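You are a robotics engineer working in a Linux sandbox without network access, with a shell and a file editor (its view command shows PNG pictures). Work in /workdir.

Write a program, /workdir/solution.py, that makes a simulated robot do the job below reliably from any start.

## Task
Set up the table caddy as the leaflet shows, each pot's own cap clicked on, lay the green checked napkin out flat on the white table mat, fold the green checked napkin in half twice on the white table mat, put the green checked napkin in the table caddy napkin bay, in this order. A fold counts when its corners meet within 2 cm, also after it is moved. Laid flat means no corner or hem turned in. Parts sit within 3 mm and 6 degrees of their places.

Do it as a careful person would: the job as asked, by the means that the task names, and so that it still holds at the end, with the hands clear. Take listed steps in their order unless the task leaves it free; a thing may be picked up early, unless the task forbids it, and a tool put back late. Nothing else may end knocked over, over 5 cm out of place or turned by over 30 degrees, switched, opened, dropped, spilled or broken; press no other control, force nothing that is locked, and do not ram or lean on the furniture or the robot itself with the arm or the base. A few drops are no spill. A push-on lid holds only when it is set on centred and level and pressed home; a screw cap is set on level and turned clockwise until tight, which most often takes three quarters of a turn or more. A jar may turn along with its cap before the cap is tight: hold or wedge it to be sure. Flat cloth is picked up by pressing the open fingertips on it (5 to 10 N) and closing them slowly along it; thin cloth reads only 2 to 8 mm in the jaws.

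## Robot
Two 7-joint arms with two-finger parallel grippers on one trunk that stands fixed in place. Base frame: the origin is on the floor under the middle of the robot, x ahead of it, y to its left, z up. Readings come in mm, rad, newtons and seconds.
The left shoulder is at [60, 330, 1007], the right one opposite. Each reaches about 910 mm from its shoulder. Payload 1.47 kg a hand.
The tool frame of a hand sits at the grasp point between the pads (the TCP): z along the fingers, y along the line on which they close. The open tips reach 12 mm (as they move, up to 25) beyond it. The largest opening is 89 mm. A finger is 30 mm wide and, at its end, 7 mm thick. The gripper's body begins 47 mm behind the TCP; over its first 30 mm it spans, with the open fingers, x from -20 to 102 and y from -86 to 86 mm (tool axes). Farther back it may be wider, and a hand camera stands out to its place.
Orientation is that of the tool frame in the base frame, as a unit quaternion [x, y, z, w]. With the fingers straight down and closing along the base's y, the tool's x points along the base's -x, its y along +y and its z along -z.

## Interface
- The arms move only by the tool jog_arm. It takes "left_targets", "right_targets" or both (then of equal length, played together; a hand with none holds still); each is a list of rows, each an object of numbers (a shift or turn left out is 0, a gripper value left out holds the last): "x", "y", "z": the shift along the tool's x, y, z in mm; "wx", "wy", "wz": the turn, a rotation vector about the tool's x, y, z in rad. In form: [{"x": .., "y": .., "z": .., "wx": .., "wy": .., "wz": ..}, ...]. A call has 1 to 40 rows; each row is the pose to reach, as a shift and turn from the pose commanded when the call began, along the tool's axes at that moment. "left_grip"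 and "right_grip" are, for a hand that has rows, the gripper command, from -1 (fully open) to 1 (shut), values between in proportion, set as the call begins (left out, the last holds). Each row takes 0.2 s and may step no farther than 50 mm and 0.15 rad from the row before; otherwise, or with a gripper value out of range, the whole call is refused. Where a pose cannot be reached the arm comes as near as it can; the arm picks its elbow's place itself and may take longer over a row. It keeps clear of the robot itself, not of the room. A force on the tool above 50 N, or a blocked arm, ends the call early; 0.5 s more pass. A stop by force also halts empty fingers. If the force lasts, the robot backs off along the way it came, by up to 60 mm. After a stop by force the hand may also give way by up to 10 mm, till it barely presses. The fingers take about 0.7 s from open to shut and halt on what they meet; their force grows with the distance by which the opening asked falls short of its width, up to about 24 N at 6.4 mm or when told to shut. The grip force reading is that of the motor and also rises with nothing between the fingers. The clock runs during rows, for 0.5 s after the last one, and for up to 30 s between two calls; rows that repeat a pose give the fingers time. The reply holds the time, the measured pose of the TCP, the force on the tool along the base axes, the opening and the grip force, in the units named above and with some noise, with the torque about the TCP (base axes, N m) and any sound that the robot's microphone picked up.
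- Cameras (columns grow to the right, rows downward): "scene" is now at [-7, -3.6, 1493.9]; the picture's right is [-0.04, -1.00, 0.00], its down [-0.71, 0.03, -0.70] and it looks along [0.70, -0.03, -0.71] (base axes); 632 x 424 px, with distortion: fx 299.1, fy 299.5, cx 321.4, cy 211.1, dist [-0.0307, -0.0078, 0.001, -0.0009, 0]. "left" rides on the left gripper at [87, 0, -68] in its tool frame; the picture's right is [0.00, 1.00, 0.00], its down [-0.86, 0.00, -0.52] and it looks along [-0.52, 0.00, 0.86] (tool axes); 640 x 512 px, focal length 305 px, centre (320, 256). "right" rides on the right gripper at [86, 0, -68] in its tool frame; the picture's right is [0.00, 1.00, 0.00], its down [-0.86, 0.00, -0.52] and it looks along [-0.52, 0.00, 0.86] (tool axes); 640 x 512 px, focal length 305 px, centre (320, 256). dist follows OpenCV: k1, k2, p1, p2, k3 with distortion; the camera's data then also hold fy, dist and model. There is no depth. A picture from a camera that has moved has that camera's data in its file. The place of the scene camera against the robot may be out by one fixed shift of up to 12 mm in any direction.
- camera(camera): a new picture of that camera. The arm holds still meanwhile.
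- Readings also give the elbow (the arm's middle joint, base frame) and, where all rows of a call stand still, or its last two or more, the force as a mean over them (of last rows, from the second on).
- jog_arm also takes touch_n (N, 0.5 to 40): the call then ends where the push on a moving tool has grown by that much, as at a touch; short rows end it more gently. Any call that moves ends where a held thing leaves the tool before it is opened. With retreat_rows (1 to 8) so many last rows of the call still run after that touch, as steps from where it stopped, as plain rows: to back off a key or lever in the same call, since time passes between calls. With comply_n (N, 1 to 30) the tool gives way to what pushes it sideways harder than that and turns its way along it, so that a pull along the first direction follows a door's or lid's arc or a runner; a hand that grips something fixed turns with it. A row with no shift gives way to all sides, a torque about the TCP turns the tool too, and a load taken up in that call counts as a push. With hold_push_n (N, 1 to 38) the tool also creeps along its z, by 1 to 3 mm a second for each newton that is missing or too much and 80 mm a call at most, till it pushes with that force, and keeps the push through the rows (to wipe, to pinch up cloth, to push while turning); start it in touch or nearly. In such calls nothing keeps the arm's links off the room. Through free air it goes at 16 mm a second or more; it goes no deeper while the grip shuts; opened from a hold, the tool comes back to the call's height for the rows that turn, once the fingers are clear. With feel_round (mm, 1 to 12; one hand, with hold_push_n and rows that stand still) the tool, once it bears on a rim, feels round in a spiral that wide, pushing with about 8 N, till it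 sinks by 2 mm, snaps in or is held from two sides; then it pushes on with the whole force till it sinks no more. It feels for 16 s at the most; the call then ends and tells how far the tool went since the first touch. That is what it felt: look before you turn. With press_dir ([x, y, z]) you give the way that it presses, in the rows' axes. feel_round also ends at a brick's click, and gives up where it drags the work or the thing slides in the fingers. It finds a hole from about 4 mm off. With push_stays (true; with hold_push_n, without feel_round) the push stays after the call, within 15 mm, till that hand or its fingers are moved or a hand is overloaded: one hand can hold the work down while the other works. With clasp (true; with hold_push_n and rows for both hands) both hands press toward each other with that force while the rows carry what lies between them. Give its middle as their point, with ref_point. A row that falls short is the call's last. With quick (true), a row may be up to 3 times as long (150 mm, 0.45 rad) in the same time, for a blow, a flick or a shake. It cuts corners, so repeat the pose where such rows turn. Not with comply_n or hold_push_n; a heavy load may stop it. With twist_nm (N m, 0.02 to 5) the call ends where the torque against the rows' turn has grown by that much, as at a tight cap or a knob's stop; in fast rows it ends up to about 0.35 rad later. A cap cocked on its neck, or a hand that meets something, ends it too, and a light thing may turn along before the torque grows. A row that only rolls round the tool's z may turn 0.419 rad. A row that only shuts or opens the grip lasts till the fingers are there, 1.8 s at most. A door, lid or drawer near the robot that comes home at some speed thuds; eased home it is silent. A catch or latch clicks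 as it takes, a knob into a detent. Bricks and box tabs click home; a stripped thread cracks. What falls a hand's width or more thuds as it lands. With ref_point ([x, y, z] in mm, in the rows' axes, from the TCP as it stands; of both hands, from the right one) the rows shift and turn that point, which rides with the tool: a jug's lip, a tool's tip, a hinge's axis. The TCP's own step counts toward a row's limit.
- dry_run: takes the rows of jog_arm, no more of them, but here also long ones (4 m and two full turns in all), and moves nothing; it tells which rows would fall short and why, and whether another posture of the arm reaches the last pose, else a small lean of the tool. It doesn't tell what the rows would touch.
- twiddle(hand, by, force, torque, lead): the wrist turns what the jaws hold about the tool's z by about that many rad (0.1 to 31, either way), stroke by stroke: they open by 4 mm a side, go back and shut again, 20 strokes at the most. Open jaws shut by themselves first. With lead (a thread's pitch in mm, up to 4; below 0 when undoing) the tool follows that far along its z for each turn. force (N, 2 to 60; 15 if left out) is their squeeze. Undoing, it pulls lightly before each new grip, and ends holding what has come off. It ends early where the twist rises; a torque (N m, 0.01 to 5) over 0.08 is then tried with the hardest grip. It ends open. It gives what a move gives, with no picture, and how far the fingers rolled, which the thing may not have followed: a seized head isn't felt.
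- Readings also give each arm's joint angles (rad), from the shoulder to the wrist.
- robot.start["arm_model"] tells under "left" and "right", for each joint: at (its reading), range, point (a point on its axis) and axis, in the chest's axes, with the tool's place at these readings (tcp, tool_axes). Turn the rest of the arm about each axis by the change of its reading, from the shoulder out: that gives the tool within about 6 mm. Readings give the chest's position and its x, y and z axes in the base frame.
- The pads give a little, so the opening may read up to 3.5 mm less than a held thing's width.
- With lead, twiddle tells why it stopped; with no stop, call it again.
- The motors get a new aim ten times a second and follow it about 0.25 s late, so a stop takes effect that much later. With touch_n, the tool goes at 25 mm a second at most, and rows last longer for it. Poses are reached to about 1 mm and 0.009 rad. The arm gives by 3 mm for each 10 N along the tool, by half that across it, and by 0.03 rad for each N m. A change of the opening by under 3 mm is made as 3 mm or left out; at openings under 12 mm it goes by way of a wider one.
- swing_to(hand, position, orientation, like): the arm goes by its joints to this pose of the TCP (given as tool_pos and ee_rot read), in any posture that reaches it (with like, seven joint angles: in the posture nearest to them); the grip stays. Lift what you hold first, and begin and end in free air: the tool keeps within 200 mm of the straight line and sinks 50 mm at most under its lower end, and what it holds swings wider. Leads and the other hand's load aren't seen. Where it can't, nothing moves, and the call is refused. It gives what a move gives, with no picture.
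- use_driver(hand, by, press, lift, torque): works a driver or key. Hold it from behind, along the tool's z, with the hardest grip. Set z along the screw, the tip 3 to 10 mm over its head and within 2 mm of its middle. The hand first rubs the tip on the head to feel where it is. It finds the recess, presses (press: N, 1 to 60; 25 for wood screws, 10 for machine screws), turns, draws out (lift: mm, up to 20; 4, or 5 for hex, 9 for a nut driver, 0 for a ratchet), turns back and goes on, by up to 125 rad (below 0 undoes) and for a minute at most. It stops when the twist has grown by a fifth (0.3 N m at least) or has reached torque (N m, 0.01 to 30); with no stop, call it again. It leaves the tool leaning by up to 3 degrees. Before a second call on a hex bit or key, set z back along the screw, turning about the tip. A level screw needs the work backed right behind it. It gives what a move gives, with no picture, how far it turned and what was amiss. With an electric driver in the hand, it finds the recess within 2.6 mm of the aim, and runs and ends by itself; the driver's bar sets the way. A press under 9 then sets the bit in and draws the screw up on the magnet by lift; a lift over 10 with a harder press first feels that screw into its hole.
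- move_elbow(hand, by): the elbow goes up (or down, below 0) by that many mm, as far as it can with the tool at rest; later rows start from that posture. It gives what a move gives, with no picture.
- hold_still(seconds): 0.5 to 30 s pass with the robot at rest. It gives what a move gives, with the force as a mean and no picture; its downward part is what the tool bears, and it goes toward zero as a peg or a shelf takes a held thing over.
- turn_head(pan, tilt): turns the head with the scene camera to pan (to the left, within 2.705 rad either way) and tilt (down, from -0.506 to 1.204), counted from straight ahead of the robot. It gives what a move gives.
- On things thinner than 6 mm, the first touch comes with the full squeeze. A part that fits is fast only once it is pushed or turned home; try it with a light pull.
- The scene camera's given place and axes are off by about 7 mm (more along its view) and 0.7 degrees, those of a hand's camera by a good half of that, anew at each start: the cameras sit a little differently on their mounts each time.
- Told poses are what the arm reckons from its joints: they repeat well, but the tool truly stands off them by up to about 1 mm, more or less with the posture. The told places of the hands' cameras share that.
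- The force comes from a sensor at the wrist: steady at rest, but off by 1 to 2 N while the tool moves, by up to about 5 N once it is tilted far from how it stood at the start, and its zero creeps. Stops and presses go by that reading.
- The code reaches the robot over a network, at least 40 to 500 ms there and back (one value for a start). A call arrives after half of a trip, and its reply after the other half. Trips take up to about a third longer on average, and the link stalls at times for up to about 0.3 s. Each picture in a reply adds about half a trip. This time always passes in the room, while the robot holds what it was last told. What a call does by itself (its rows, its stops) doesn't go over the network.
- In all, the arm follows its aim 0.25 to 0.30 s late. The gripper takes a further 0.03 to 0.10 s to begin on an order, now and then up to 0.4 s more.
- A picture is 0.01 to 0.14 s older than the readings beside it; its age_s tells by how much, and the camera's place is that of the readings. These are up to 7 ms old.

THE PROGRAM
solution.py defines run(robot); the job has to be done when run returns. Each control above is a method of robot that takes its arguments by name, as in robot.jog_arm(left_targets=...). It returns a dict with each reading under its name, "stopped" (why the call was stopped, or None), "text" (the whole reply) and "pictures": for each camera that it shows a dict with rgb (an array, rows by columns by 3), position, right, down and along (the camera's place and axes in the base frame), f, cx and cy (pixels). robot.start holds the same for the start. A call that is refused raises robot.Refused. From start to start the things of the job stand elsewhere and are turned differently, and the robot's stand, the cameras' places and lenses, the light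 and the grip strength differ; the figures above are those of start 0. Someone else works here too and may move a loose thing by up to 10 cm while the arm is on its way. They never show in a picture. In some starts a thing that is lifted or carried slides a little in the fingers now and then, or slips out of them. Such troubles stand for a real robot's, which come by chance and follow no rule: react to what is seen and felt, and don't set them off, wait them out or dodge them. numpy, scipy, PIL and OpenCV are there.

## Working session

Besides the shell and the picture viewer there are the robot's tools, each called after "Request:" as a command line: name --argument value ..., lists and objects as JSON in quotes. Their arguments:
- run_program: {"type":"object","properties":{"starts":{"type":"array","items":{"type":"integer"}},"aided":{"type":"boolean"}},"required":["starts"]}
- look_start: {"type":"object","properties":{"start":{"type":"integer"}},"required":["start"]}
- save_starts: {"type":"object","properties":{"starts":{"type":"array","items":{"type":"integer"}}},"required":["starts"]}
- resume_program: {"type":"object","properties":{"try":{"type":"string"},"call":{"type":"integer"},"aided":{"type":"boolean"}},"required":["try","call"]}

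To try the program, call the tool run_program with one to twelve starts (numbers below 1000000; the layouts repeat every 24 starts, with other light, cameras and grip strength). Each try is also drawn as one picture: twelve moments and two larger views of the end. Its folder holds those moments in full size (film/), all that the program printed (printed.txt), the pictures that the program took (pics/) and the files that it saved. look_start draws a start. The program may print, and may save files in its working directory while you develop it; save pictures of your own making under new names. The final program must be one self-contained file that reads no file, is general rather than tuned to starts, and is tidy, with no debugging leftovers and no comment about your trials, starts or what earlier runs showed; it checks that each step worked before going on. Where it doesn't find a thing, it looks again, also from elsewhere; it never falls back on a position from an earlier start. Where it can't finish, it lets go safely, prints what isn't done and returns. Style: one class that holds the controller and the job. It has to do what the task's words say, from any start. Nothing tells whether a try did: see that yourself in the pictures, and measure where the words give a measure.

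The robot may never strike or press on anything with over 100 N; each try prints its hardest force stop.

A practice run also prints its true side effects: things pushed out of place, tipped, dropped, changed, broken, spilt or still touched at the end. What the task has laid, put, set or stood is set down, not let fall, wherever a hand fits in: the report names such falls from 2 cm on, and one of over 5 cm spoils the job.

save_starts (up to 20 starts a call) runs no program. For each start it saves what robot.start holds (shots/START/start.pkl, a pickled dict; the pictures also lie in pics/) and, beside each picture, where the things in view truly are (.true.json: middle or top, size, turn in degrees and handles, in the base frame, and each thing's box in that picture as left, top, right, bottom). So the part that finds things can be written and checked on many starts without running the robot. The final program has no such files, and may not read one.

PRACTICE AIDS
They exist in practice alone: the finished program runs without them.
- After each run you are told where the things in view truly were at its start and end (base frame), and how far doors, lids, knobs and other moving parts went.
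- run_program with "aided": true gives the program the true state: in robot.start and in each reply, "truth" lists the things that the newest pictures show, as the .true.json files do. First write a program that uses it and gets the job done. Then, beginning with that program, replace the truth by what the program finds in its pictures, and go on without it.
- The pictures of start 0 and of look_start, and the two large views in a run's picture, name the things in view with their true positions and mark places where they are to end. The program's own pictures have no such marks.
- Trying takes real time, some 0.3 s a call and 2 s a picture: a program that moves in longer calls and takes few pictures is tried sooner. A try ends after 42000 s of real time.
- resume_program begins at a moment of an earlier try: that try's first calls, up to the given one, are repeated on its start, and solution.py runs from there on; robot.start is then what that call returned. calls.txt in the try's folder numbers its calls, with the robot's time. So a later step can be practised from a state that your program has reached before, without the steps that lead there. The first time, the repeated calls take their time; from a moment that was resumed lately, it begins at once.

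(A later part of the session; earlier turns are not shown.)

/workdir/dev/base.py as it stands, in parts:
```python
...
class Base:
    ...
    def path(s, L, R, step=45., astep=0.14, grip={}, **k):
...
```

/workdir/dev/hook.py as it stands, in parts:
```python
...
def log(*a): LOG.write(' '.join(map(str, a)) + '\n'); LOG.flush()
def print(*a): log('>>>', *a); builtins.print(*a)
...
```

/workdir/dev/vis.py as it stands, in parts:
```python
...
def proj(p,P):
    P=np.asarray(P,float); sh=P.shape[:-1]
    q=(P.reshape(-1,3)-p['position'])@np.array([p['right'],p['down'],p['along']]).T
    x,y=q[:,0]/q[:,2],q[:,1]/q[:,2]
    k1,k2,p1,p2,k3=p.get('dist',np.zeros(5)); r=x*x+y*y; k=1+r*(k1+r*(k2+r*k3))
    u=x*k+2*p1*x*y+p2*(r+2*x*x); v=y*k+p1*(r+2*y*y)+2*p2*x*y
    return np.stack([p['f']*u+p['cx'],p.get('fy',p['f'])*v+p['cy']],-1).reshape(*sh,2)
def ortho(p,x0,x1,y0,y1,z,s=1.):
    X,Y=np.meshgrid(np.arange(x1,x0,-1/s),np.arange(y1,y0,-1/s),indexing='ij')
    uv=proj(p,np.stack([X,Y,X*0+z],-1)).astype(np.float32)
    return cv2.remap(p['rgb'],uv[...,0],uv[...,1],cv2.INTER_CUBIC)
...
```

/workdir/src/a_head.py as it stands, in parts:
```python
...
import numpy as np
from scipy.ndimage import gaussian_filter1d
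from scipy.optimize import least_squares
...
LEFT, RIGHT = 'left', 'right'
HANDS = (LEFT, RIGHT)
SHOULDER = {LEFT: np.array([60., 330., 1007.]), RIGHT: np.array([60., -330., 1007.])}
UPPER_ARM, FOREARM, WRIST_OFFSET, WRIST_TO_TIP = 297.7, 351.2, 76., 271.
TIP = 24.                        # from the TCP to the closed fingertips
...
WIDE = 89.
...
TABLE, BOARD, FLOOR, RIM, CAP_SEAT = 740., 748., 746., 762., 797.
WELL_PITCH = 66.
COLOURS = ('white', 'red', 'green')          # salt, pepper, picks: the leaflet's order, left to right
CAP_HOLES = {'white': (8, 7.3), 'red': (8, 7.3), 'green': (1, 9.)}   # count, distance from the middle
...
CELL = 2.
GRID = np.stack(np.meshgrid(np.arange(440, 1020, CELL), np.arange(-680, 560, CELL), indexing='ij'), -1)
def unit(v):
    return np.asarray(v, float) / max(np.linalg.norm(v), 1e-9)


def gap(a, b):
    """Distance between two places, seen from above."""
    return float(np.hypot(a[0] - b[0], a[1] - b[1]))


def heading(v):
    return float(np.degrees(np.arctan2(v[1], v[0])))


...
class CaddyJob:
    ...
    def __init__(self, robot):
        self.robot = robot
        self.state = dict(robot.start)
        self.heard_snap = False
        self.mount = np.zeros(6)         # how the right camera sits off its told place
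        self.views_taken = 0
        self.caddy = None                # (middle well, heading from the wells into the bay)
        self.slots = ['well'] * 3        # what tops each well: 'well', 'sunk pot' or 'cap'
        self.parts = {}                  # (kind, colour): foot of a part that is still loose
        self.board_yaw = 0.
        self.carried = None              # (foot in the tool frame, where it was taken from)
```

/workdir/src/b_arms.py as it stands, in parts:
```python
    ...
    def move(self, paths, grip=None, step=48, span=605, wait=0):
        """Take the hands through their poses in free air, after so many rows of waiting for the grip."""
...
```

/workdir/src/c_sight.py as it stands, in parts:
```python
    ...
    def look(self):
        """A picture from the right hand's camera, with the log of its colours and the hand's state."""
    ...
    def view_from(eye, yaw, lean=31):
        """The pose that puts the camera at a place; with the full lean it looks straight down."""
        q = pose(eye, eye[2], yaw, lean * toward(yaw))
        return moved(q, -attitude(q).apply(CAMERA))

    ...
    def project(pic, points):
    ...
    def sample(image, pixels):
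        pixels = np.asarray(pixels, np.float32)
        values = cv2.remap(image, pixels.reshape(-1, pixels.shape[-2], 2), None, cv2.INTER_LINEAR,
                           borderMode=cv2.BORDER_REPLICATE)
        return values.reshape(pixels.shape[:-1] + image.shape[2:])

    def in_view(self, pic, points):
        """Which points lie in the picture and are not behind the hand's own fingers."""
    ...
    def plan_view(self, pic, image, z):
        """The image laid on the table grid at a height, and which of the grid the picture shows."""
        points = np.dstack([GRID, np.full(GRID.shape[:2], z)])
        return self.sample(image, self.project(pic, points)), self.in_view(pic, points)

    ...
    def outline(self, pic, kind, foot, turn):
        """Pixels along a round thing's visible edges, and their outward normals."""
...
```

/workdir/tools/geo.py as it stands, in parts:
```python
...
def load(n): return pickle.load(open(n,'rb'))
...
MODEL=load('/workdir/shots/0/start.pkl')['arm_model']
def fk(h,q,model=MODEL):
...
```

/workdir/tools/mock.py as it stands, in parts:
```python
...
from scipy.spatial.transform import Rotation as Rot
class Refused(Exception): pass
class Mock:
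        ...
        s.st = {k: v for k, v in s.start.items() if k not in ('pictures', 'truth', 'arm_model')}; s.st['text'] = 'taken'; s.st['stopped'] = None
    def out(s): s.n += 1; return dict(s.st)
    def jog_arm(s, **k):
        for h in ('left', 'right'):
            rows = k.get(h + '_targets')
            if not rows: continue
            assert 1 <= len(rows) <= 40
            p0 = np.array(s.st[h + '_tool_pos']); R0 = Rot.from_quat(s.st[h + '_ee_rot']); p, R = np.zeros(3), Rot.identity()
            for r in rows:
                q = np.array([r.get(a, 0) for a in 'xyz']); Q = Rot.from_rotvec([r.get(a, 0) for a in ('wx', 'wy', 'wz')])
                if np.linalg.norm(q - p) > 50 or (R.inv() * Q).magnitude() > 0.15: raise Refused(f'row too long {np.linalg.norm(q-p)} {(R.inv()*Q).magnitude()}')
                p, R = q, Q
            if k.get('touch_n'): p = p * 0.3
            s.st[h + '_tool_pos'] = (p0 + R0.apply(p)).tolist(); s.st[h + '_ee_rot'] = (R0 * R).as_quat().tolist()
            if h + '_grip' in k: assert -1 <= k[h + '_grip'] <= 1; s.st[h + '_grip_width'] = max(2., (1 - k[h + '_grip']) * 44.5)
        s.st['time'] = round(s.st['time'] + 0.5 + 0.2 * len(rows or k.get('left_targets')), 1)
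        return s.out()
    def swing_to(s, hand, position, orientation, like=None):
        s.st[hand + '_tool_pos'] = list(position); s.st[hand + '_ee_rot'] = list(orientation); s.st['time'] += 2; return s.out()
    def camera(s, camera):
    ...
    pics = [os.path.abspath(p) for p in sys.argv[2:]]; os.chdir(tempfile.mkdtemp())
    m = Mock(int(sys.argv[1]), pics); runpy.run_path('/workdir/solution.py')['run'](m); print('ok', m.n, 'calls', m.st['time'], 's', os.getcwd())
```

```bash
cd /workdir
python3 - <<'E'
import pickle,numpy as np
m=pickle.load(open('/workdir/shots/0/start.pkl','rb'))['arm_model']
print(m['left']['range'])
E
cat > tools/ik.py <<'E'
import numpy as np, sys
sys.path.insert(0,'/workdir/tools')
from geo import fk, MODEL
from scipy.spatial.transform import Rotation as Rot
def jac(h,q):
    p,R,pts,ax=fk(h,q)
    return p,R,np.vstack([np.cross(ax,p-pts).T/1000,ax.T]),pts
def solve(h,q,p1,R1,W=np.ones(7),it=6,lam=1e-4):
    q=np.array(q,float); lo,hi=np.array(MODEL[h]['range']).T
    for _ in range(it):
        p,R,J,pts=jac(h,q)
        e=np.r_[(p1-p)/1000,Rot.from_matrix(R1.as_matrix()@R.T).as_rotvec()]
        d=W*(J.T@np.linalg.solve(J@(W[:,None]*J.T)+lam*np.eye(6),e)); d*=min(1,0.3/max(abs(d).max(),1e-9))
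        q=np.clip(q+d,lo,hi)
    p,R,J,pts=jac(h,q)
    return q,np.linalg.norm(p-p1),pts[3]
E
python3 - <<'E'
s=open('/workdir/tools/mock.py').read()
s=s.replace("class Refused","sys.path.insert(0,'/workdir/tools'); import ik\nclass Refused")
s=s.replace("                p, R = q, Q\n","                p, R = q, Q\n                if not k.get('touch_n'): s.follow(h, p0 + R0.apply(p), R0 * R)\n")
s=s.replace("    def out(s)","""    def follow(s, h, p, R, q=None, it=4):
        q, err, el = ik.solve(h, s.st[h + '_joint angles'] if q is None else q, np.array(p), R, it=it)
        s.st[h + '_joint angles'] = q.round(3).tolist(); s.st[h + '_elbow'] = el.round().tolist()
        if err > 3 or (h == 'left' and el[1] > 375): s.warn.append((s.n + 1, h[0], int(err), int(el[1])))
    warn = []
    def out(s)""")
s=s.replace("        s.st[hand + '_tool_pos'] = list(position);","        s.follow(hand, position, Rot.from_quat(orientation), like, 40)\n        s.st[hand + '_tool_pos'] = list(position);")
s=s.replace("os.getcwd())","os.getcwd(), 'warn', list({w[:2]: w for w in m.warn}.values()))")
open('/workdir/tools/mock.py','w').write(s)
E
for s in 6 0; do d=$(python3 tools/mock.py $s runs/019_start0/p04_flat.pkl | tee /dev/stderr | awk '{print $6}'); paste -d'\n' <(grep 'q=' $d/log.txt | sed 's/^/M/') <(grep 'q=' runs/020_start$s/log.txt| sed 's/^/R/') | cut -c1-170 | head -24; done
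```

```text
[[-3.05433, 3.05433], [-2.02458, 2.05949], [-3.05433, 3.05433], [-0.05236, 3.15905], [-3.05433, 3.05433], [-1.65806, 3.10669], [-3.05433, 3.05433]]
M   f1 ready l q=[0.33,0.28,-0.15,2.01,0.05,0.96,1.72] el=[188,295,1274] r q=[0.72,0.4,-0.22,1.86,0.11,0.89,2.01] el=[190,-233,1257]
R   f1 ready l q=[0.34,0.29,-0.16,2.0,0.05,0.96,1.72] el=[188,294,1273] r q=[0.64,0.4,-0.15,1.87,0.07,0.88,2.04] el=[193,-239,1257]
M   f1 scoop l q=[-0.61,0.32,0.81,2.62,-2.67,0.66,3.05] el=[186,371,1273] r q=[1.86,1.03,-1.13,2.53,-0.21,-0.42,3.0] el=[30,-65,1139]
R   f1 scoop l q=[1.02,0.69,-0.65,2.79,0.1,-0.98,2.13] el=[202,160,1206] r q=[1.81,0.94,-1.01,2.53,0.12,-0.41,2.67] el=[42,-73,1156]
M   f1 arc l q=[-0.48,1.22,0.99,1.29,-1.41,0.78,2.38] el=[333,422,1080] r q=[0.54,1.14,-0.3,1.01,0.1,0.56,1.98] el=[314,-195,1084]
R   f1 arc l q=[0.5,1.0,-0.5,1.35,0.68,0.43,1.33] el=[311,221,1125] r q=[0.61,1.16,-0.43,1.02,0.29,0.57,1.89] el=[308,-182,1080]
M   f1 off l q=[-0.63,1.0,1.12,1.51,-1.3,0.86,2.39] el=[297,444,1146] r q=[0.63,0.83,-0.34,1.29,0.07,0.6,1.98] el=[272,-197,1167]
R   f1 off l q=[0.63,0.73,-0.6,1.57,0.6,0.51,1.35] el=[262,220,1196] r q=[0.72,0.87,-0.48,1.28,0.26,0.62,1.87] el=[266,-180,1160]
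M   park l q=[-0.86,1.05,1.38,1.33,-1.02,1.53,0.4] el=[268,493,1145]
R   park l q=[0.2,0.59,-0.41,1.39,0.24,1.2,-0.23] el=[264,309,1223]
M   view r q=[0.45,0.48,0.19,1.46,-0.18,0.72,0.18] el=[219,-243,1243]
R   view r q=[0.59,0.47,0.01,1.46,-0.06,0.72,0.11] el=[209,-229,1244]
M   turn0 l q=[-0.56,1.23,1.14,1.31,-1.27,0.91,1.47] el=[326,440,1083] r q=[0.05,0.69,0.39,1.72,-0.27,0.41,-1.03] el=[284,-299,1201]
R   turn0 l q=[0.41,0.89,-0.39,1.38,0.6,0.6,0.56] el=[305,246,1154] r q=[0.16,0.67,0.27,1.73,-0.09,0.4,-1.15] el=[276,-282,1206]
M   turn1 l q=[-0.15,1.43,1.17,0.68,-1.27,1.04,0.51] el=[357,325,1027] r q=[0.49,0.54,0.14,1.94,-0.12,0.29,-0.08] el=[228,-232,1232]
R   turn1 l q=[0.31,1.21,-0.28,0.75,0.36,0.81,0.06] el=[343,255,1063] r q=[0.61,0.53,0.02,1.94,0.05,0.3,-0.21] el=[218,-218,1233]
M   turn2 l q=[0.1,1.47,1.13,0.65,-1.42,0.88,0.02] el=[347,253,1014] r q=[0.8,0.59,-0.07,1.85,0.07,0.33,0.68] el=[207,-185,1222]
R   turn2 l q=[0.43,1.26,-0.02,0.72,-0.08,0.6,-0.3] el=[329,208,1045] r q=[0.91,0.59,-0.19,1.85,0.23,0.33,0.57] el=[194,-173,1221]
M   away r q=[0.55,0.28,-0.11,1.89,0.08,0.87,0.4] el=[176,-265,1274]
R   away r q=[0.87,0.53,-0.18,1.88,0.23,0.4,0.53] el=[192,-189,1233]
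M   park l q=[-0.85,0.99,1.3,1.33,-0.94,1.48,0.38] el=[265,486,1156]
R   park l q=[0.0,0.56,-0.13,1.41,0.08,1.17,-0.14] el=[259,336,1229]
M   view r q=[0.61,0.47,-0.02,1.47,-0.04,0.72,0.1] el=[208,-228,1244]
R   view r q=[0.75,0.48,-0.19,1.47,0.07,0.72,0.03] el=[199,-215,1244]
M   f1 ready l q=[0.33,0.28,-0.15,2.01,0.05,0.96,1.72] el=[188,295,1274] r q=[0.72,0.4,-0.22,1.86,0.11,0.89,2.01] el=[190,-233,1257]
R   f1 ready l q=[0.34,0.28,-0.16,2.01,0.05,0.95,1.72] el=[187,294,1274] r q=[0.66,0.4,-0.16,1.86,0.08,0.88,2.02] el=[193,-238,1257]
M   f1 scoop l q=[-0.17,0.52,0.34,2.79,0.04,-0.94,1.52] el=[248,344,1237] r q=[1.66,0.94,-1.11,2.54,-0.41,-0.68,2.99] el=[83,-76,1161]
R   f1 scoop l q=[-0.44,0.59,0.64,2.78,0.18,-0.95,1.31] el=[253,386,1226] r q=[1.53,0.76,-0.89,2.57,-0.09,-0.62,2.58] el=[111,-107,1197]
M   f1 arc l q=[-0.48,1.15,0.82,1.33,-1.02,0.53,2.12] el=[328,425,1095] r q=[0.3,1.07,0.07,1.13,-0.09,0.43,1.91] el=[329,-244,1101]
R   f1 arc l q=[-0.34,1.03,0.58,1.38,-0.68,0.4,1.96] el=[328,394,1120] r q=[0.39,1.07,-0.07,1.13,0.14,0.43,1.79] el=[322,-226,1102]
M   f1 off l q=[-0.63,0.91,0.95,1.56,-0.94,0.6,2.14] el=[287,442,1164] r q=[0.31,0.77,0.07,1.39,-0.08,0.47,1.94] el=[288,-254,1182]
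R   f1 off l q=[-0.47,0.77,0.7,1.59,-0.6,0.48,1.97] el=[282,405,1190] r q=[0.44,0.77,-0.1,1.4,0.14,0.47,1.8] el=[281,-233,1182]
M   park l q=[-0.83,0.94,1.23,1.34,-0.87,1.44,0.35] el=[263,479,1166]
R   park l q=[-0.61,0.7,0.84,1.54,-0.56,0.86,1.12] el=[260,422,1207]
M   view r q=[0.19,0.53,0.53,1.45,-0.43,0.76,0.32] el=[238,-268,1237]
R   view r q=[0.37,0.48,0.29,1.47,-0.26,0.72,0.23] el=[223,-251,1243]
M   turn0 l q=[-0.5,1.13,0.97,1.32,-1.09,0.81,1.42] el=[325,424,1106] r q=[-0.16,0.78,0.65,1.7,-0.62,0.48,-0.81] el=[298,-337,1185]
R   turn0 l q=[-0.33,0.96,0.64,1.35,-0.71,0.64,1.28] el=[321,386,1139] r q=[-0.02,0.72,0.47,1.71,-0.37,0.43,-0.97] el=[288,-311,1197]
M   turn1 l q=[-0.13,1.38,1.02,0.69,-1.11,0.99,0.5] el=[356,323,1034] r q=[0.21,0.58,0.42,1.92,-0.51,0.34,0.19] el=[253,-267,1225]
R   turn1 l q=[-0.06,1.29,0.69,0.73,-0.77,0.89,0.44] el=[354,314,1050] r q=[0.42,0.54,0.21,1.94,-0.23,0.3,0.0] el=[234,-241,1232]
M   turn2 l q=[0.12,1.43,0.98,0.66,-1.27,0.83,0.02] el=[347,251,1019] r q=[0.51,0.6,0.22,1.84,-0.34,0.35,0.97] el=[235,-218,1220]
R   turn2 l q=[0.18,1.37,0.72,0.65,-0.98,0.75,-0.04] el=[344,242,1028] r q=[0.72,0.59,0.01,1.84,-0.04,0.33,0.76] el=[215,-194,1222]
M   away r q=[0.12,0.3,0.36,1.89,-0.1,0.87,0.53] el=[190,-295,1272]
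R   away r q=[0.44,0.28,0.02,1.91,0.04,0.86,0.43] el=[178,-274,1275]
M   park l q=[-0.81,0.89,1.15,1.35,-0.8,1.4,0.32] el=[261,470,1176]
R   park l q=[-0.62,0.74,0.86,1.42,-0.57,1.16,0.18] el=[265,428,1199]
M   view r q=[0.28,0.5,0.41,1.46,-0.34,0.75,0.27] el=[231,-259,1240]
R   view r q=[0.52,0.48,0.1,1.46,-0.13,0.73,0.15] el=[214,-235,1243]ok 22 calls 54.6 s /tmp/tmp3byse49h warn [(4, 'l', 3, 328), (5, 'l', 0, 424), (6, 'l', 0, 442), (7, 'l', 0, 478), (9, 'l', 0, 424), (10, 'l', 0, 390), (13, 'l', 0, 470), (15, 'l', 0, 380), (16, 'l', 0, 571), (16, 'r', 11, -161), (17, 'l', 0, 391), (18, 'l', 0, 424), (19, 'l', 0, 509), (22, 'r', 3, -162)]
```

```bash
cd /workdir && python3 tools/multi.py 019_0_3_6 3 1.4 480,930,-120,320 flat edge1
```

```text
(no output)
```

View /workdir/view/a.png

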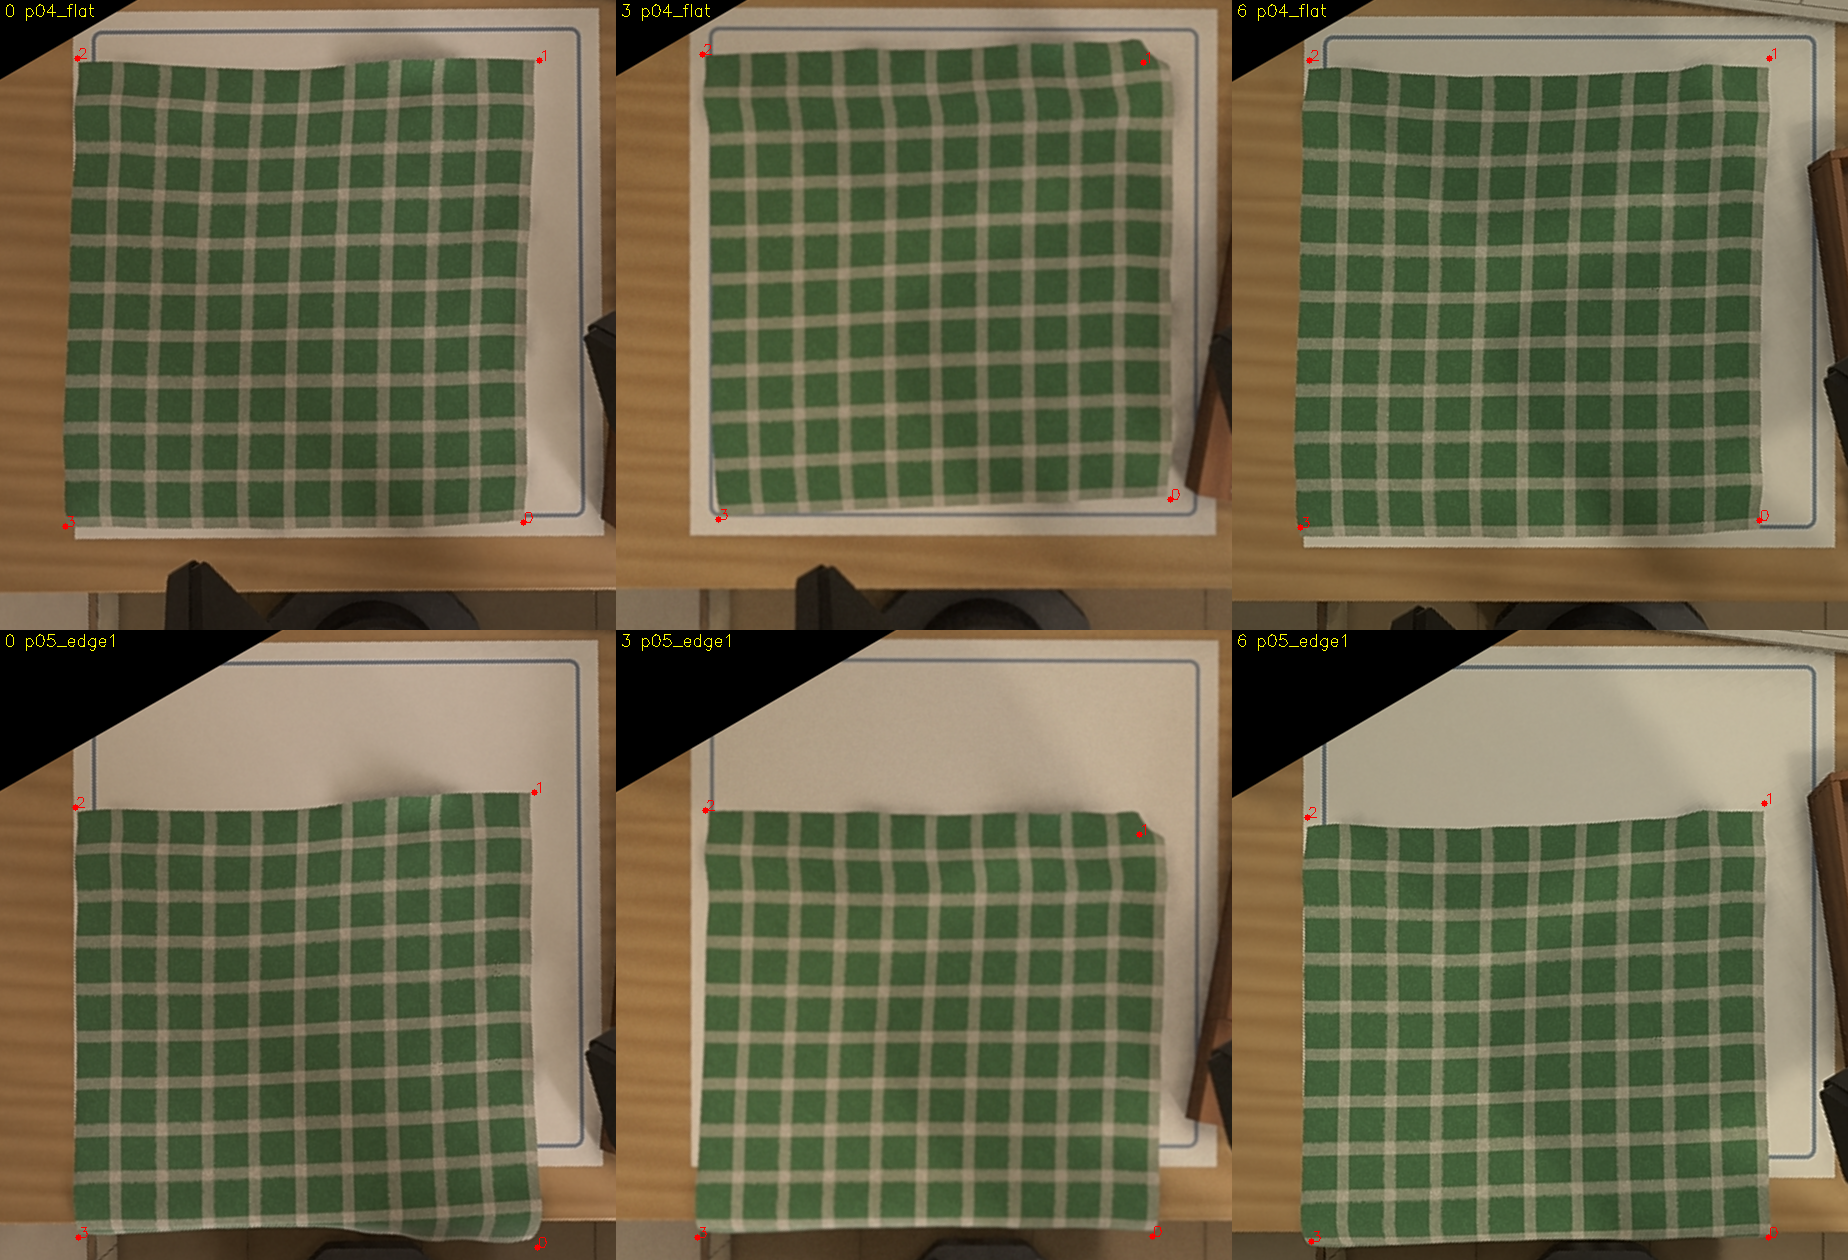

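```bash
cd /workdir && cat > /tmp/prof.py <<'E'
import sys,glob,pickle,numpy as np,cv2
sys.path.insert(0,'tools'); from geo import *
np.set_printoptions(precision=0,suppress=True,linewidth=200)
for d in sorted(glob.glob('runs/019_*'))[:8]:
    D=pickle.load(open(d+'/p04_flat.pkl','rb')); p=D['pic']
    L=np.log(cv2.GaussianBlur(p['rgb'].astype(np.float32),(0,0),0.7)+12)
    K=np.array([t for t in D['truth'] if 'own_corners' in t][0]['own_corners'])
    for a,b in ((0,1),(1,2)):
        u=K[b]-K[a]; u/=np.linalg.norm(u); n=np.array([u[1],-u[0],0]); n*=np.sign(n@(K[a]-K.mean(0)))
        P=K[a]+np.arange(20,87,2)[:,None,None]*u+np.arange(-22,18,2)[None,:,None]*n
        uv=proj(p,P).astype(np.float32); v=cv2.remap(L,uv[...,0],uv[...,1],1).mean(0)
        if a==0 or d[-1] in '0': print(d[-1],a,'g',(100*(v[:,1]-v[:,0])).round().astype(int),'\n    L',(100*(v[:,1]-5)).round().astype(int))
E
python3 /tmp/prof.py
```

```text
0 0 g [ 18  18  18  18  18  18  15   7  -1  -5  -6  -7  -9  -9 -10 -10 -10 -10 -10 -10] 
    L [-36 -36 -36 -37 -37 -38 -38 -30 -17 -14 -15  -7  12  16  16  16  16  15  15  14]
0 1 g [  9  16  18  18  18  18  19  18  18  19  18  14   1  -8 -10 -10 -10 -10 -10 -10] 
    L [-35 -39 -37 -36 -35 -34 -32 -31 -31 -30 -30 -31 -18   3   5   7  10  12  13  14]
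1 0 g [24 23 23 23 24 24 23 15  5  1  0 -2 -4 -5 -5 -5 -5 -5 -5 -5] 
    L [-38 -39 -39 -39 -39 -39 -40 -34 -20 -14 -15  -9   7  13  14  15  16  16  17  17]
2 0 g [23 22 22 22 20 12  4  0 -1 -3 -5 -6 -6 -6 -6 -6 -6 -6 -6 -6] 
    L [-26 -26 -26 -27 -27 -19  -5  -1  -2   7  24  27  28  28  28  29  29  29  29  28]
3 0 g [ 18  18  18  18  18  18  18  17  13   6  -2  -5  -6  -8  -9 -10 -11 -11 -12 -14] 
    L [-38 -39 -39 -40 -40 -41 -42 -42 -40 -32 -22 -19 -20 -20 -17 -17 -21 -24 -30 -41]
4 0 g [26 26 26 26 26 25 19  8  4  3  1 -1 -2 -3 -3 -3 -3 -3 -3 -3] 
    L [-45 -44 -45 -44 -45 -45 -41 -24 -19 -20 -17   5  11  11  11  11  11  11  10  10]
5 0 g [ 16  16  16  16  16  16  13   6  -2  -5  -7  -8 -10 -10 -11 -11 -11 -11 -11 -11] 
    L [-31 -31 -31 -31 -30 -31 -29 -21 -10  -5  -3   7  20  27  28  28  29  30  30  31]
6 0 g [23 23 23 23 23 23 19  9  2  0 -1 -3 -4 -5 -5 -5 -5 -5 -5 -5] 
    L [-42 -42 -41 -41 -41 -42 -40 -27 -17 -16 -16  -2  12  14  15  16  16  16  17  17]
7 0 g [25 24 24 20  9  3  2  0 -2 -4 -4 -4 -4 -4 -4 -4 -4 -4 -4 -4] 
    L [-25 -26 -27 -25 -10   0  -1   1  22  29  29  29  30  30  30  30  30  30  31  31]
```

```bash
cd /workdir && python3 tools/multi.py 019_0_1_3_6_7 5 0.62 470,930,-130,480 kite mid laid.
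```

```text
(no output)
```

View /workdir/view/a.png

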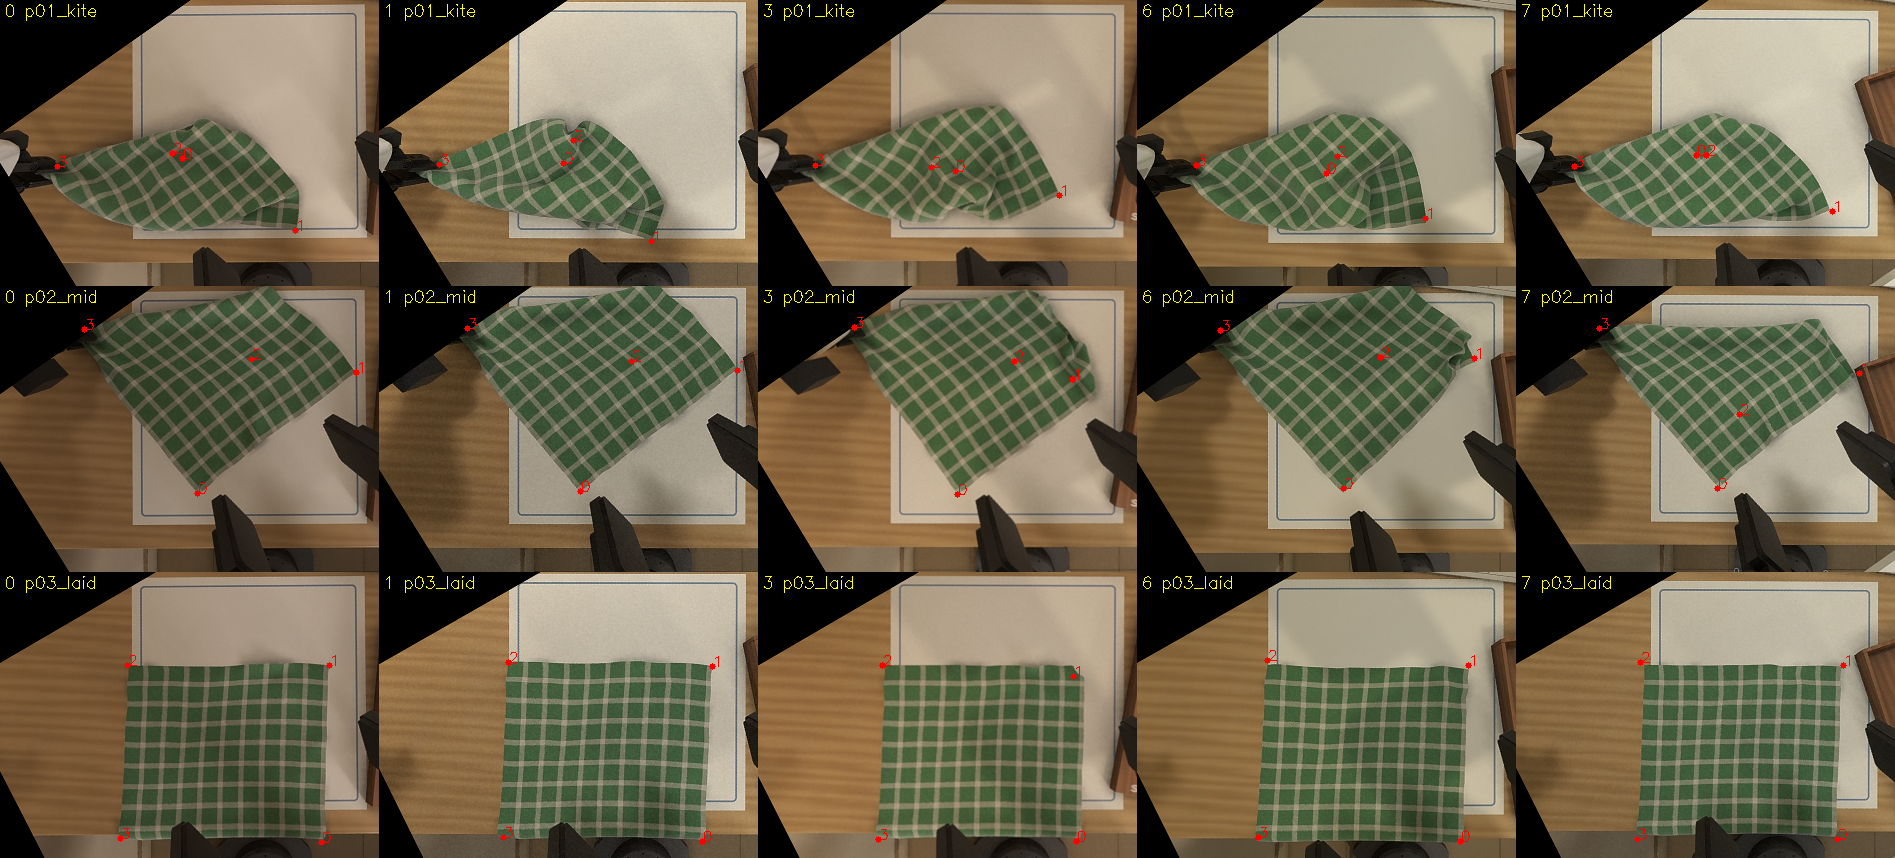

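```bash
cd /workdir && python3 - <<'E'
import glob,pickle,sys,numpy as np
sys.path.insert(0,'tools'); from geo import *
out=[]
for f in sorted(glob.glob('runs/00[4-8]_*/p*.pkl'))+sorted(glob.glob('runs/016_*/p*.pkl')):
    D=pickle.load(open(f,'rb'))
    if 'pic' not in D: continue
    t=[t for t in D.get('truth') or [] if 'own_corners' in t]
    if t and t[0]['own_corners'][3][:2]==[834,322] and D['pic']['rgb'].shape[0]==512 and D['pic']['position'][1]>50: out.append(f); print(f,np.round(D['pic']['position']))
ims=[ortho(pickle.load(open(f,'rb'))['pic'],560,880,230,500,743,1.6)[:,:,::-1] for f in out[:3]]
cv2.imwrite('view/a.png',np.hstack(ims))
E
```

```text
runs/004_start0/p02_left.pkl [ 473.  378. 1069.]
runs/004_start0/p10_left.pkl [ 478.  377. 1070.]
runs/005_start0/p01_left.pkl [739. 340. 998.]
runs/005_start0/p02_left.pkl [811. 329. 931.]
runs/005_start0/p03_left.pkl [679. 369. 923.]
runs/006_start1/p01_left.pkl [707. 360. 840.]
```

View /workdir/view/a.png

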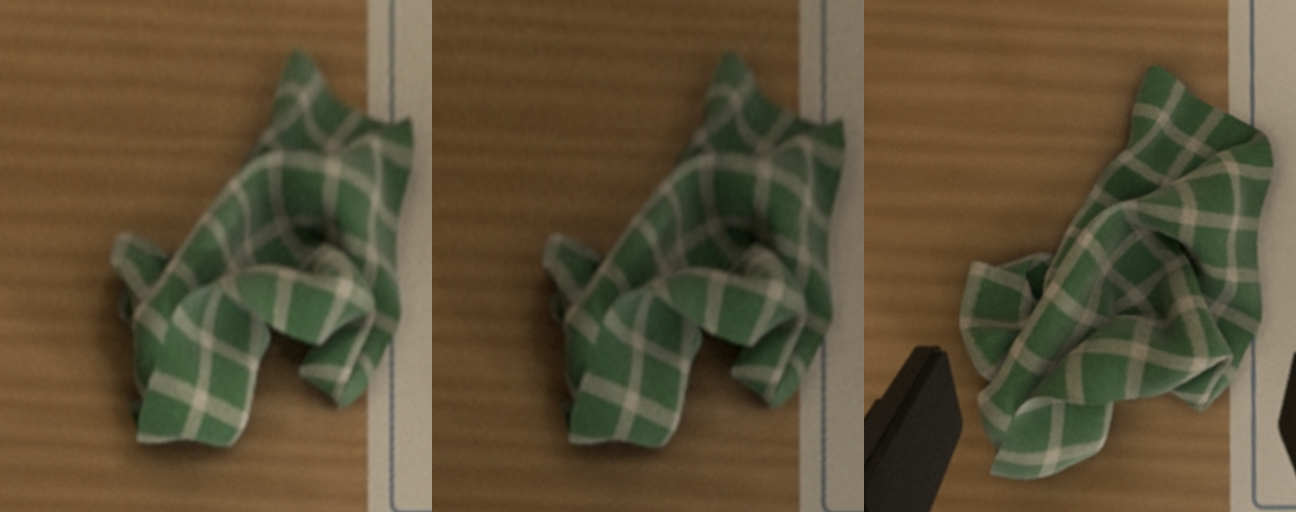

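```bash
cd /workdir && cat > src/e_cloth_sight.py <<'E'

    # ------------------------------------------------------------------ finding the mat and the napkin

    def look_down(self, place):
        """A picture from over a place, or from as near to it as the right hand gets."""
        self.move({RIGHT: [self.view_from(np.r_[np.clip(place, (560, -250), (700, 130)), 1130], 45)]}, WIDE, span=618)
        return self.look()

    def find_mat(self):
        """Find the middle of the mat and, before it, the table's front edge."""
        for place in ((660, 80), (700, -40), (600, 130)):
            pic = self.look_down(place)
            paleness = pic['log'][..., 2] - pic['log'][..., 0]
            plan, shown = self.plan_view(pic, np.dstack([paleness, pic['log'][..., 1]]), TABLE)
            wood, bright = np.percentile(plan[shown, 0], 20), np.percentile(plan[shown, 1], 90)
            white = ((plan[..., 0] > wood + 0.3) & (plan[..., 1] > bright - 0.45)).astype(np.float32)
            size = int(MAT / CELL) | 1
            fits = cv2.blur((white - 0.5) * shown, (size, size), borderType=cv2.BORDER_CONSTANT)
            mat = GRID.reshape(-1, 2)[fits.argmax()]
            x, y = np.arange(-100, -12, 0.5) + mat[0] - MAT / 2, np.arange(-MAT / 2, MAT / 2, 4) + mat[1]
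            points = np.stack(np.meshgrid(x, y, TABLE), -1)[:, :, 0]
            points = points[self.in_view(pic, points).all(1)]
            if fits.max() > 0.3 and len(points) > 10:
                steps = np.diff(gaussian_filter1d(self.sample(pic['log'], self.project(pic, points)), 2, axis=1), axis=1)
                self.mat, self.edge = mat, x[np.median(np.linalg.norm(steps, axis=2), axis=0).argmax()] + 0.25
                return
        raise RuntimeError('the mat was not found')

    def green_outline(self, pic):
        """The rim of the largest green patch, anticlockwise, and the share of it that is hidden; or None."""
        plan, shown = self.plan_view(pic, pic['log'][..., 1] - pic['log'][..., 0], TABLE + 3)
        shown &= GRID[..., 0] > self.edge - 30
        if np.sum(shown & (plan > 0.12)) < 500:
            return None
        green = shown & (plan > np.percentile(plan[shown & (plan > 0.12)], 75) - 0.24)
        green = cv2.morphologyEx(green.astype(np.uint8), cv2.MORPH_OPEN, np.ones((3, 3)))
        green = cv2.morphologyEx(green, cv2.MORPH_CLOSE, cv2.getStructuringElement(cv2.MORPH_ELLIPSE, (13, 13)))
        rim = max(cv2.findContours(green, cv2.RETR_EXTERNAL, cv2.CHAIN_APPROX_NONE)[0], key=cv2.contourArea)
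        if cv2.contourArea(rim) * CELL ** 2 < 0.06 * NAPKIN ** 2:
            return None
        rows, columns = rim[:, 0, 1], rim[:, 0, 0]
        return GRID[rows, columns], 1 - cv2.erode(shown.astype(np.uint8), np.ones((5, 5)))[rows, columns].mean()

    def see_napkin(self, place):
        """A picture of the whole napkin and its outline; looks from elsewhere if it isn't at the place."""
        others = [self.mat, self.mat + (0, 200), self.mat - (150, 0), self.mat - (0, 300)]
        best = None
        while others:
            pic = self.look_down(place)
            found = self.green_outline(pic)
            if found is None:
                place = others.pop(0)
                continue
            if found[1] < 0.2 or best:
                return (pic, found[0]) if not best or found[1] < best[2] else best[:2]
            best, place = (pic, *found), found[0].mean(0) - 20
        raise RuntimeError('the napkin was not found')

    @staticmethod
    def walk(outline, start, distance):
        """The point of an outline that far from its point near start, anticlockwise if above 0."""
        ahead = np.roll(outline, -np.argmin(np.linalg.norm(outline - start, axis=1)), axis=0)[::1 if distance > 0 else -1]
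        return ahead[np.argmax(np.linalg.norm(ahead - start, axis=1) >= abs(distance))]

    def tips(self, outline):
        """The outline's tips as (place, direction they point in), the most promising first."""
        middle, found = outline.mean(0), []
        for tip in cv2.convexHull(outline.astype(np.float32))[:, 0].astype(float):
            out = tip - (self.walk(outline, tip, 45) + self.walk(outline, tip, -45)) / 2
            found.append((np.linalg.norm(out) + 0.1 * gap(tip, middle) + 8 * unit(out)[0], tip, heading(out)))
        found.sort(key=lambda entry: -entry[0])
        return [(tip, way) for i, (_, tip, way) in enumerate(found) if all(gap(tip, other) > 40 for _, other, _ in found[:i])]

    def has_stripe(self, pic, hem, outward):
        """Whether a pale stripe of the check runs along outside the green at these points."""
        offsets = np.arange(-42, 14.)
        points = hem[:, None] + offsets[:, None] * outward
        colours = np.median(self.sample(pic['log'], self.project(pic, np.dstack([points, np.full(points.shape[:2], TABLE + 2)]))), axis=0)
        stripe, band, beyond = colours[colours[offsets < -5, 0].argmax()], colours[offsets == 5][0], colours[-1]
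        return np.abs(band - stripe).max() < min(0.17, np.abs(band - beyond).max())

    def corners(self, pic, outline):
        """A four-cornered outline's near and far corners, each left and right, and the most that one is cut off."""
        box = cv2.boxPoints(cv2.minAreaRect(outline.astype(np.float32))).astype(float)
        box = box[np.argsort([heading(corner - box.mean(0)) for corner in box])]
        lines = []
        for a, b in zip(box, np.roll(box, -1, axis=0)):
            length, along = gap(a, b), unit(b - a)
            outward = np.array([along[1], -along[0]])
            s, d = (outline - a) @ along, (outline - a) @ outward
            steps = np.arange(22, length - 21, 3.)
            depth = median_filter([d[np.abs(s - step) < 2.5].max() for step in steps], 7) + CELL / 2
            stripe = STRIPE * self.has_stripe(pic, a + steps[:, None] * along + depth[:, None] * outward, outward)
            for end in (steps < 80, steps > length - 80):
                slope, offset = np.polyfit(steps[end], depth[end], 1)
                normal = unit(outward - slope * along)
                lines.append((*normal, normal @ (a + offset * outward), stripe))
        pairs = np.roll(lines, 1, axis=0).reshape(4, 2, 4)
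        green, whole = (np.linalg.solve(pairs[..., :2], pairs[..., 2:3] + k * pairs[..., 3:])[..., 0] for k in (0, 1))
        cut = np.linalg.norm(green[:, None] - outline, axis=2).min(1)
        return whole[[[3, 0], [2, 1]],], cut[[[3, 0], [2, 1]],]
E
python3 - <<'E'
s=open('/workdir/src/a_head.py').read()
s=s.replace("import gaussian_filter1d","import gaussian_filter1d, median_filter")
s=s.replace("WELL_PITCH = 66.\n","WELL_PITCH, WELLS_TO_BAY = 66., 134.\nMAT, NAPKIN, STRIPE = 380., 333., 9.         # the mat's and the napkin's side, a pale stripe's width\n")
s=s.replace("HANDS = (LEFT, RIGHT)\n","HANDS = (LEFT, RIGHT)\nSIDE = {LEFT: 1, RIGHT: -1}\n")
s=s.replace("        self.carried = None              # (foot in the tool frame, where it was taken from)\n","        self.carried = None              # (foot in the tool frame, where it was taken from)\n        self.mat = self.edge = None      # the mat's middle, the x of the table's front edge\n")
s=s.replace("        self.views_taken = 0\n","")
open('/workdir/src/a_head.py','w').write(s)
E
cat > tools/offline.py <<'E'
"""job = offline.job(); pic = offline.pic(job, pkl)"""
import sys, os, glob, pickle, numpy as np, types
from scipy.spatial.transform import Rotation
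np.set_printoptions(precision=1, suppress=True, linewidth=200, legacy='1.25')
G = {}; exec(''.join(open(f).read() for f in sorted(glob.glob('/workdir/src/*.py'))), G)
def job():
    j = G['CaddyJob'](types.SimpleNamespace(start={})); j.edge = 505.; j.mat = np.array([735, 79.]); return j
def pic(j, f):
    D = pickle.load(open(f, 'rb')); j.state = dict(D['read']); j.mount = np.array(D.get('mount', np.zeros(6)))
    j.call = lambda *a, **k: {'pictures': {'right': D['pic']}}
    t = [t for t in D.get('truth') or [] if 'own_corners' in t]
    return j.look(), (t[0] if t else None)
E
cat > /tmp/t1.py <<'E'
import sys,glob,time; sys.path.insert(0,'/workdir/tools'); import offline as O, numpy as np
j=O.job()
for f in sorted(glob.glob('runs/019_*/p*_flat.pkl')+glob.glob('runs/018_*/p*_flat.pkl')+glob.glob('runs/012_*/p*_flat.pkl')):
    p,t=O.pic(j,f); o,hid=j.green_outline(p); K,cut=j.corners(p,o)
    T=np.array(t['own_corners'])[:,:2]; E=np.array([k-T[np.argmin(np.linalg.norm(T-k,axis=1))] for k in K.reshape(4,2)])
    print(f[5:16],t['lies_open'],round(hid,2),'bias',E.mean(0),'err',(E-E.mean(0)).round().astype(int).tolist(),'cut',cut.ravel().round(),'L',np.linalg.norm(K[1]-K[0],axis=1).round(),np.linalg.norm(K[:,1]-K[:,0],axis=1).round())
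E
python3 /tmp/t1.py
```

```text
012_start0/ 0.98 0.02 bias [-6.2 -3.3] err [[2, 4], [-7, -11], [2, 4], [3, 4]] cut [5. 3. 3. 1.] L [333. 314.] [336. 333.]
012_start1/ 0.98 0.02 bias [ 0.2 -0.1] err [[-3, 2], [-4, -2], [7, 3], [-1, -3]] cut [3. 3. 6. 1.] L [343. 335.] [327. 335.]
012_start10 0.97 0.02 bias [-6.3 -2.6] err [[2, 1], [-2, -5], [1, 1], [0, 3]] cut [3. 8. 6. 2.] L [331. 331.] [329. 329.]
012_start11 0.98 0.02 bias [-0.9 -2.2] err [[-3, 4], [-3, -7], [-1, 4], [7, -2]] cut [4. 5. 3. 4.] L [337. 343.] [336. 339.]
012_start2/ 1.0 0.02 bias [-2.8 -0.8] err [[1, 0], [1, 2], [-1, -2], [-1, 0]] cut [2. 3. 4. 3.] L [333. 330.] [327. 328.]
012_start3/ 0.92 0.02 bias [-0.6  8.4] err [[10, -10], [-12, 27], [2, -9], [0, -8]] cut [3. 1. 4. 2.] L [322. 289.] [291. 334.]
012_start4/ 0.97 0.03 bias [-7.4  1.2] err [[-2, 3], [-3, -5], [2, 3], [3, 0]] cut [4. 7. 4. 3.] L [337. 337.] [333. 334.]
012_start5/ 0.98 0.02 bias [5.7 0.4] err [[-6, 4], [-3, -6], [4, 4], [6, -3]] cut [4. 5. 5. 4.] L [342. 341.] [334. 339.]
012_start6/ 0.99 0.03 bias [-6.9  1.2] err [[-4, 2], [-2, -1], [5, 2], [1, -3]] cut [3. 1. 5. 3.] L [342. 331.] [330. 337.]
012_start7/ 0.99 0.01 bias [-3.5 -0.2] err [[5, -3], [4, 4], [-3, -5], [-6, 3]] cut [3. 2. 3. 2.] L [323. 321.] [317. 327.]
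012_start8/ 0.98 0.02 bias [-0.4  0. ] err [[-7, 6], [-2, -14], [4, 9], [5, -1]] cut [4. 3. 4. 3.] L [344. 329.] [341. 342.]
012_start9/ 0.98 0.02 bias [ 0.  -0.5] err [[-2, 2], [-6, -2], [0, 2], [8, -1]] cut [2. 5. 4. 3.] L [334. 340.] [333. 338.]
018_start0/ 0.98 0.02 bias [-2.  -1.7] err [[0, 2], [0, -5], [-2, 2], [2, 2]] cut [3. 6. 2. 3.] L [331. 333.] [332. 331.]
018_start1/ 0.98 0.02 bias [ 0.9 -0.3] err [[-1, 6], [-4, -5], [2, 2], [3, -3]] cut [4. 6. 1. 3.] L [335. 339.] [335. 339.]
018_start10 0.99 0.03 bias [-4.9 -2.4] err [[0, 0], [1, -2], [-1, 0], [0, 2]] cut [3. 4. 4. 3.] L [330. 331.] [328. 330.]
018_start11 0.91 0.0 bias [-7.6 -1.6] err [[-10, 5], [-10, -6], [10, 4], [11, -2]] cut [3. 1. 4. 1.] L [315. 318.] [339. 337.]
018_start2/ 0.87 0.0 bias [-14.4  -2.7] err [[-3, -4], [-14, 2], [9, -1], [8, 3]] cut [3. 4. 2. 3.] L [286. 293.] [320. 330.]
018_start3/ 0.98 0.03 bias [ 3.9 -4.8] err [[-3, 7], [-2, 1], [-5, 5], [10, -13]] cut [ 4.  5.  4. 10.] L [328. 329.] [332. 335.]
018_start4/ 0.98 0.03 bias [-7.3  0.2] err [[0, 5], [-3, -6], [2, 2], [0, -1]] cut [4. 5. 3. 3.] L [335. 334.] [335. 336.]
018_start5/ 0.99 0.02 bias [5.8 1. ] err [[-7, 4], [-4, -7], [5, 5], [6, -2]] cut [5. 6. 6. 4.] L [344. 341.] [338. 340.]
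018_start6/ 0.97 0.02 bias [-6.6 -2.2] err [[-3, 4], [0, -4], [0, 2], [4, -2]] cut [4. 6. 2. 6.] L [335. 335.] [333. 336.]
018_start7/ 0.97 0.02 bias [ 3.2 -9.1] err [[-1, 7], [-6, 7], [-10, 4], [17, -18]] cut [ 3.  6.  3. 13.] L [319. 316.] [321. 320.]
018_start8/ 0.97 0.02 bias [-2.1  1.5] err [[-4, 5], [-4, -10], [5, 8], [4, -3]] cut [4. 6. 2. 2.] L [342. 338.] [338. 342.]
018_start9/ 0.99 0.02 bias [-3.3  0.4] err [[-1, 2], [-3, -3], [0, 1], [3, 0]] cut [3. 6. 2. 4.] L [334. 339.] [332. 334.]
019_start0/ 0.99 0.02 bias [-0.6 -0.9] err [[-1, 1], [-1, -3], [-1, 1], [3, 1]] cut [3. 3. 4. 5.] L [334. 333.] [331. 331.]
019_start1/ 0.99 0.02 bias [1.8 0.5] err [[-3, 3], [-4, -5], [3, 3], [4, -2]] cut [3. 5. 5. 4.] L [340. 340.] [335. 336.]
019_start2/ 1.0 0.02 bias [-3.1 -1.3] err [[1, 1], [1, 1], [0, -1], [-2, -1]] cut [3. 3. 3. 6.] L [333. 329.] [328. 331.]
019_start3/ 0.98 0.02 bias [ 4.5 -4.8] err [[-3, 6], [-4, 3], [-5, 6], [11, -15]] cut [ 3.  3.  6. 12.] L [330. 327.] [327. 337.]
019_start4/ 0.99 0.03 bias [-6.4  0.7] err [[-1, 3], [-1, -3], [3, 2], [-1, -2]] cut [2. 3. 2. 3.] L [339. 332.] [333. 335.]
019_start5/ 0.99 0.02 bias [7.  1.4] err [[-6, 3], [-6, -6], [3, 7], [8, -3]] cut [3. 4. 7. 7.] L [343. 344.] [336. 340.]
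019_start6/ 0.98 0.02 bias [-5.8 -0.9] err [[-4, 2], [-3, -3], [2, 3], [5, -2]] cut [3. 4. 5. 7.] L [341. 338.] [333. 334.]
019_start7/ 1.0 0.01 bias [-1.8 -2.2] err [[5, -2], [2, 5], [-5, -5], [-2, 2]] cut [1. 4. 1. 5.] L [325. 328.] [321. 323.]
```

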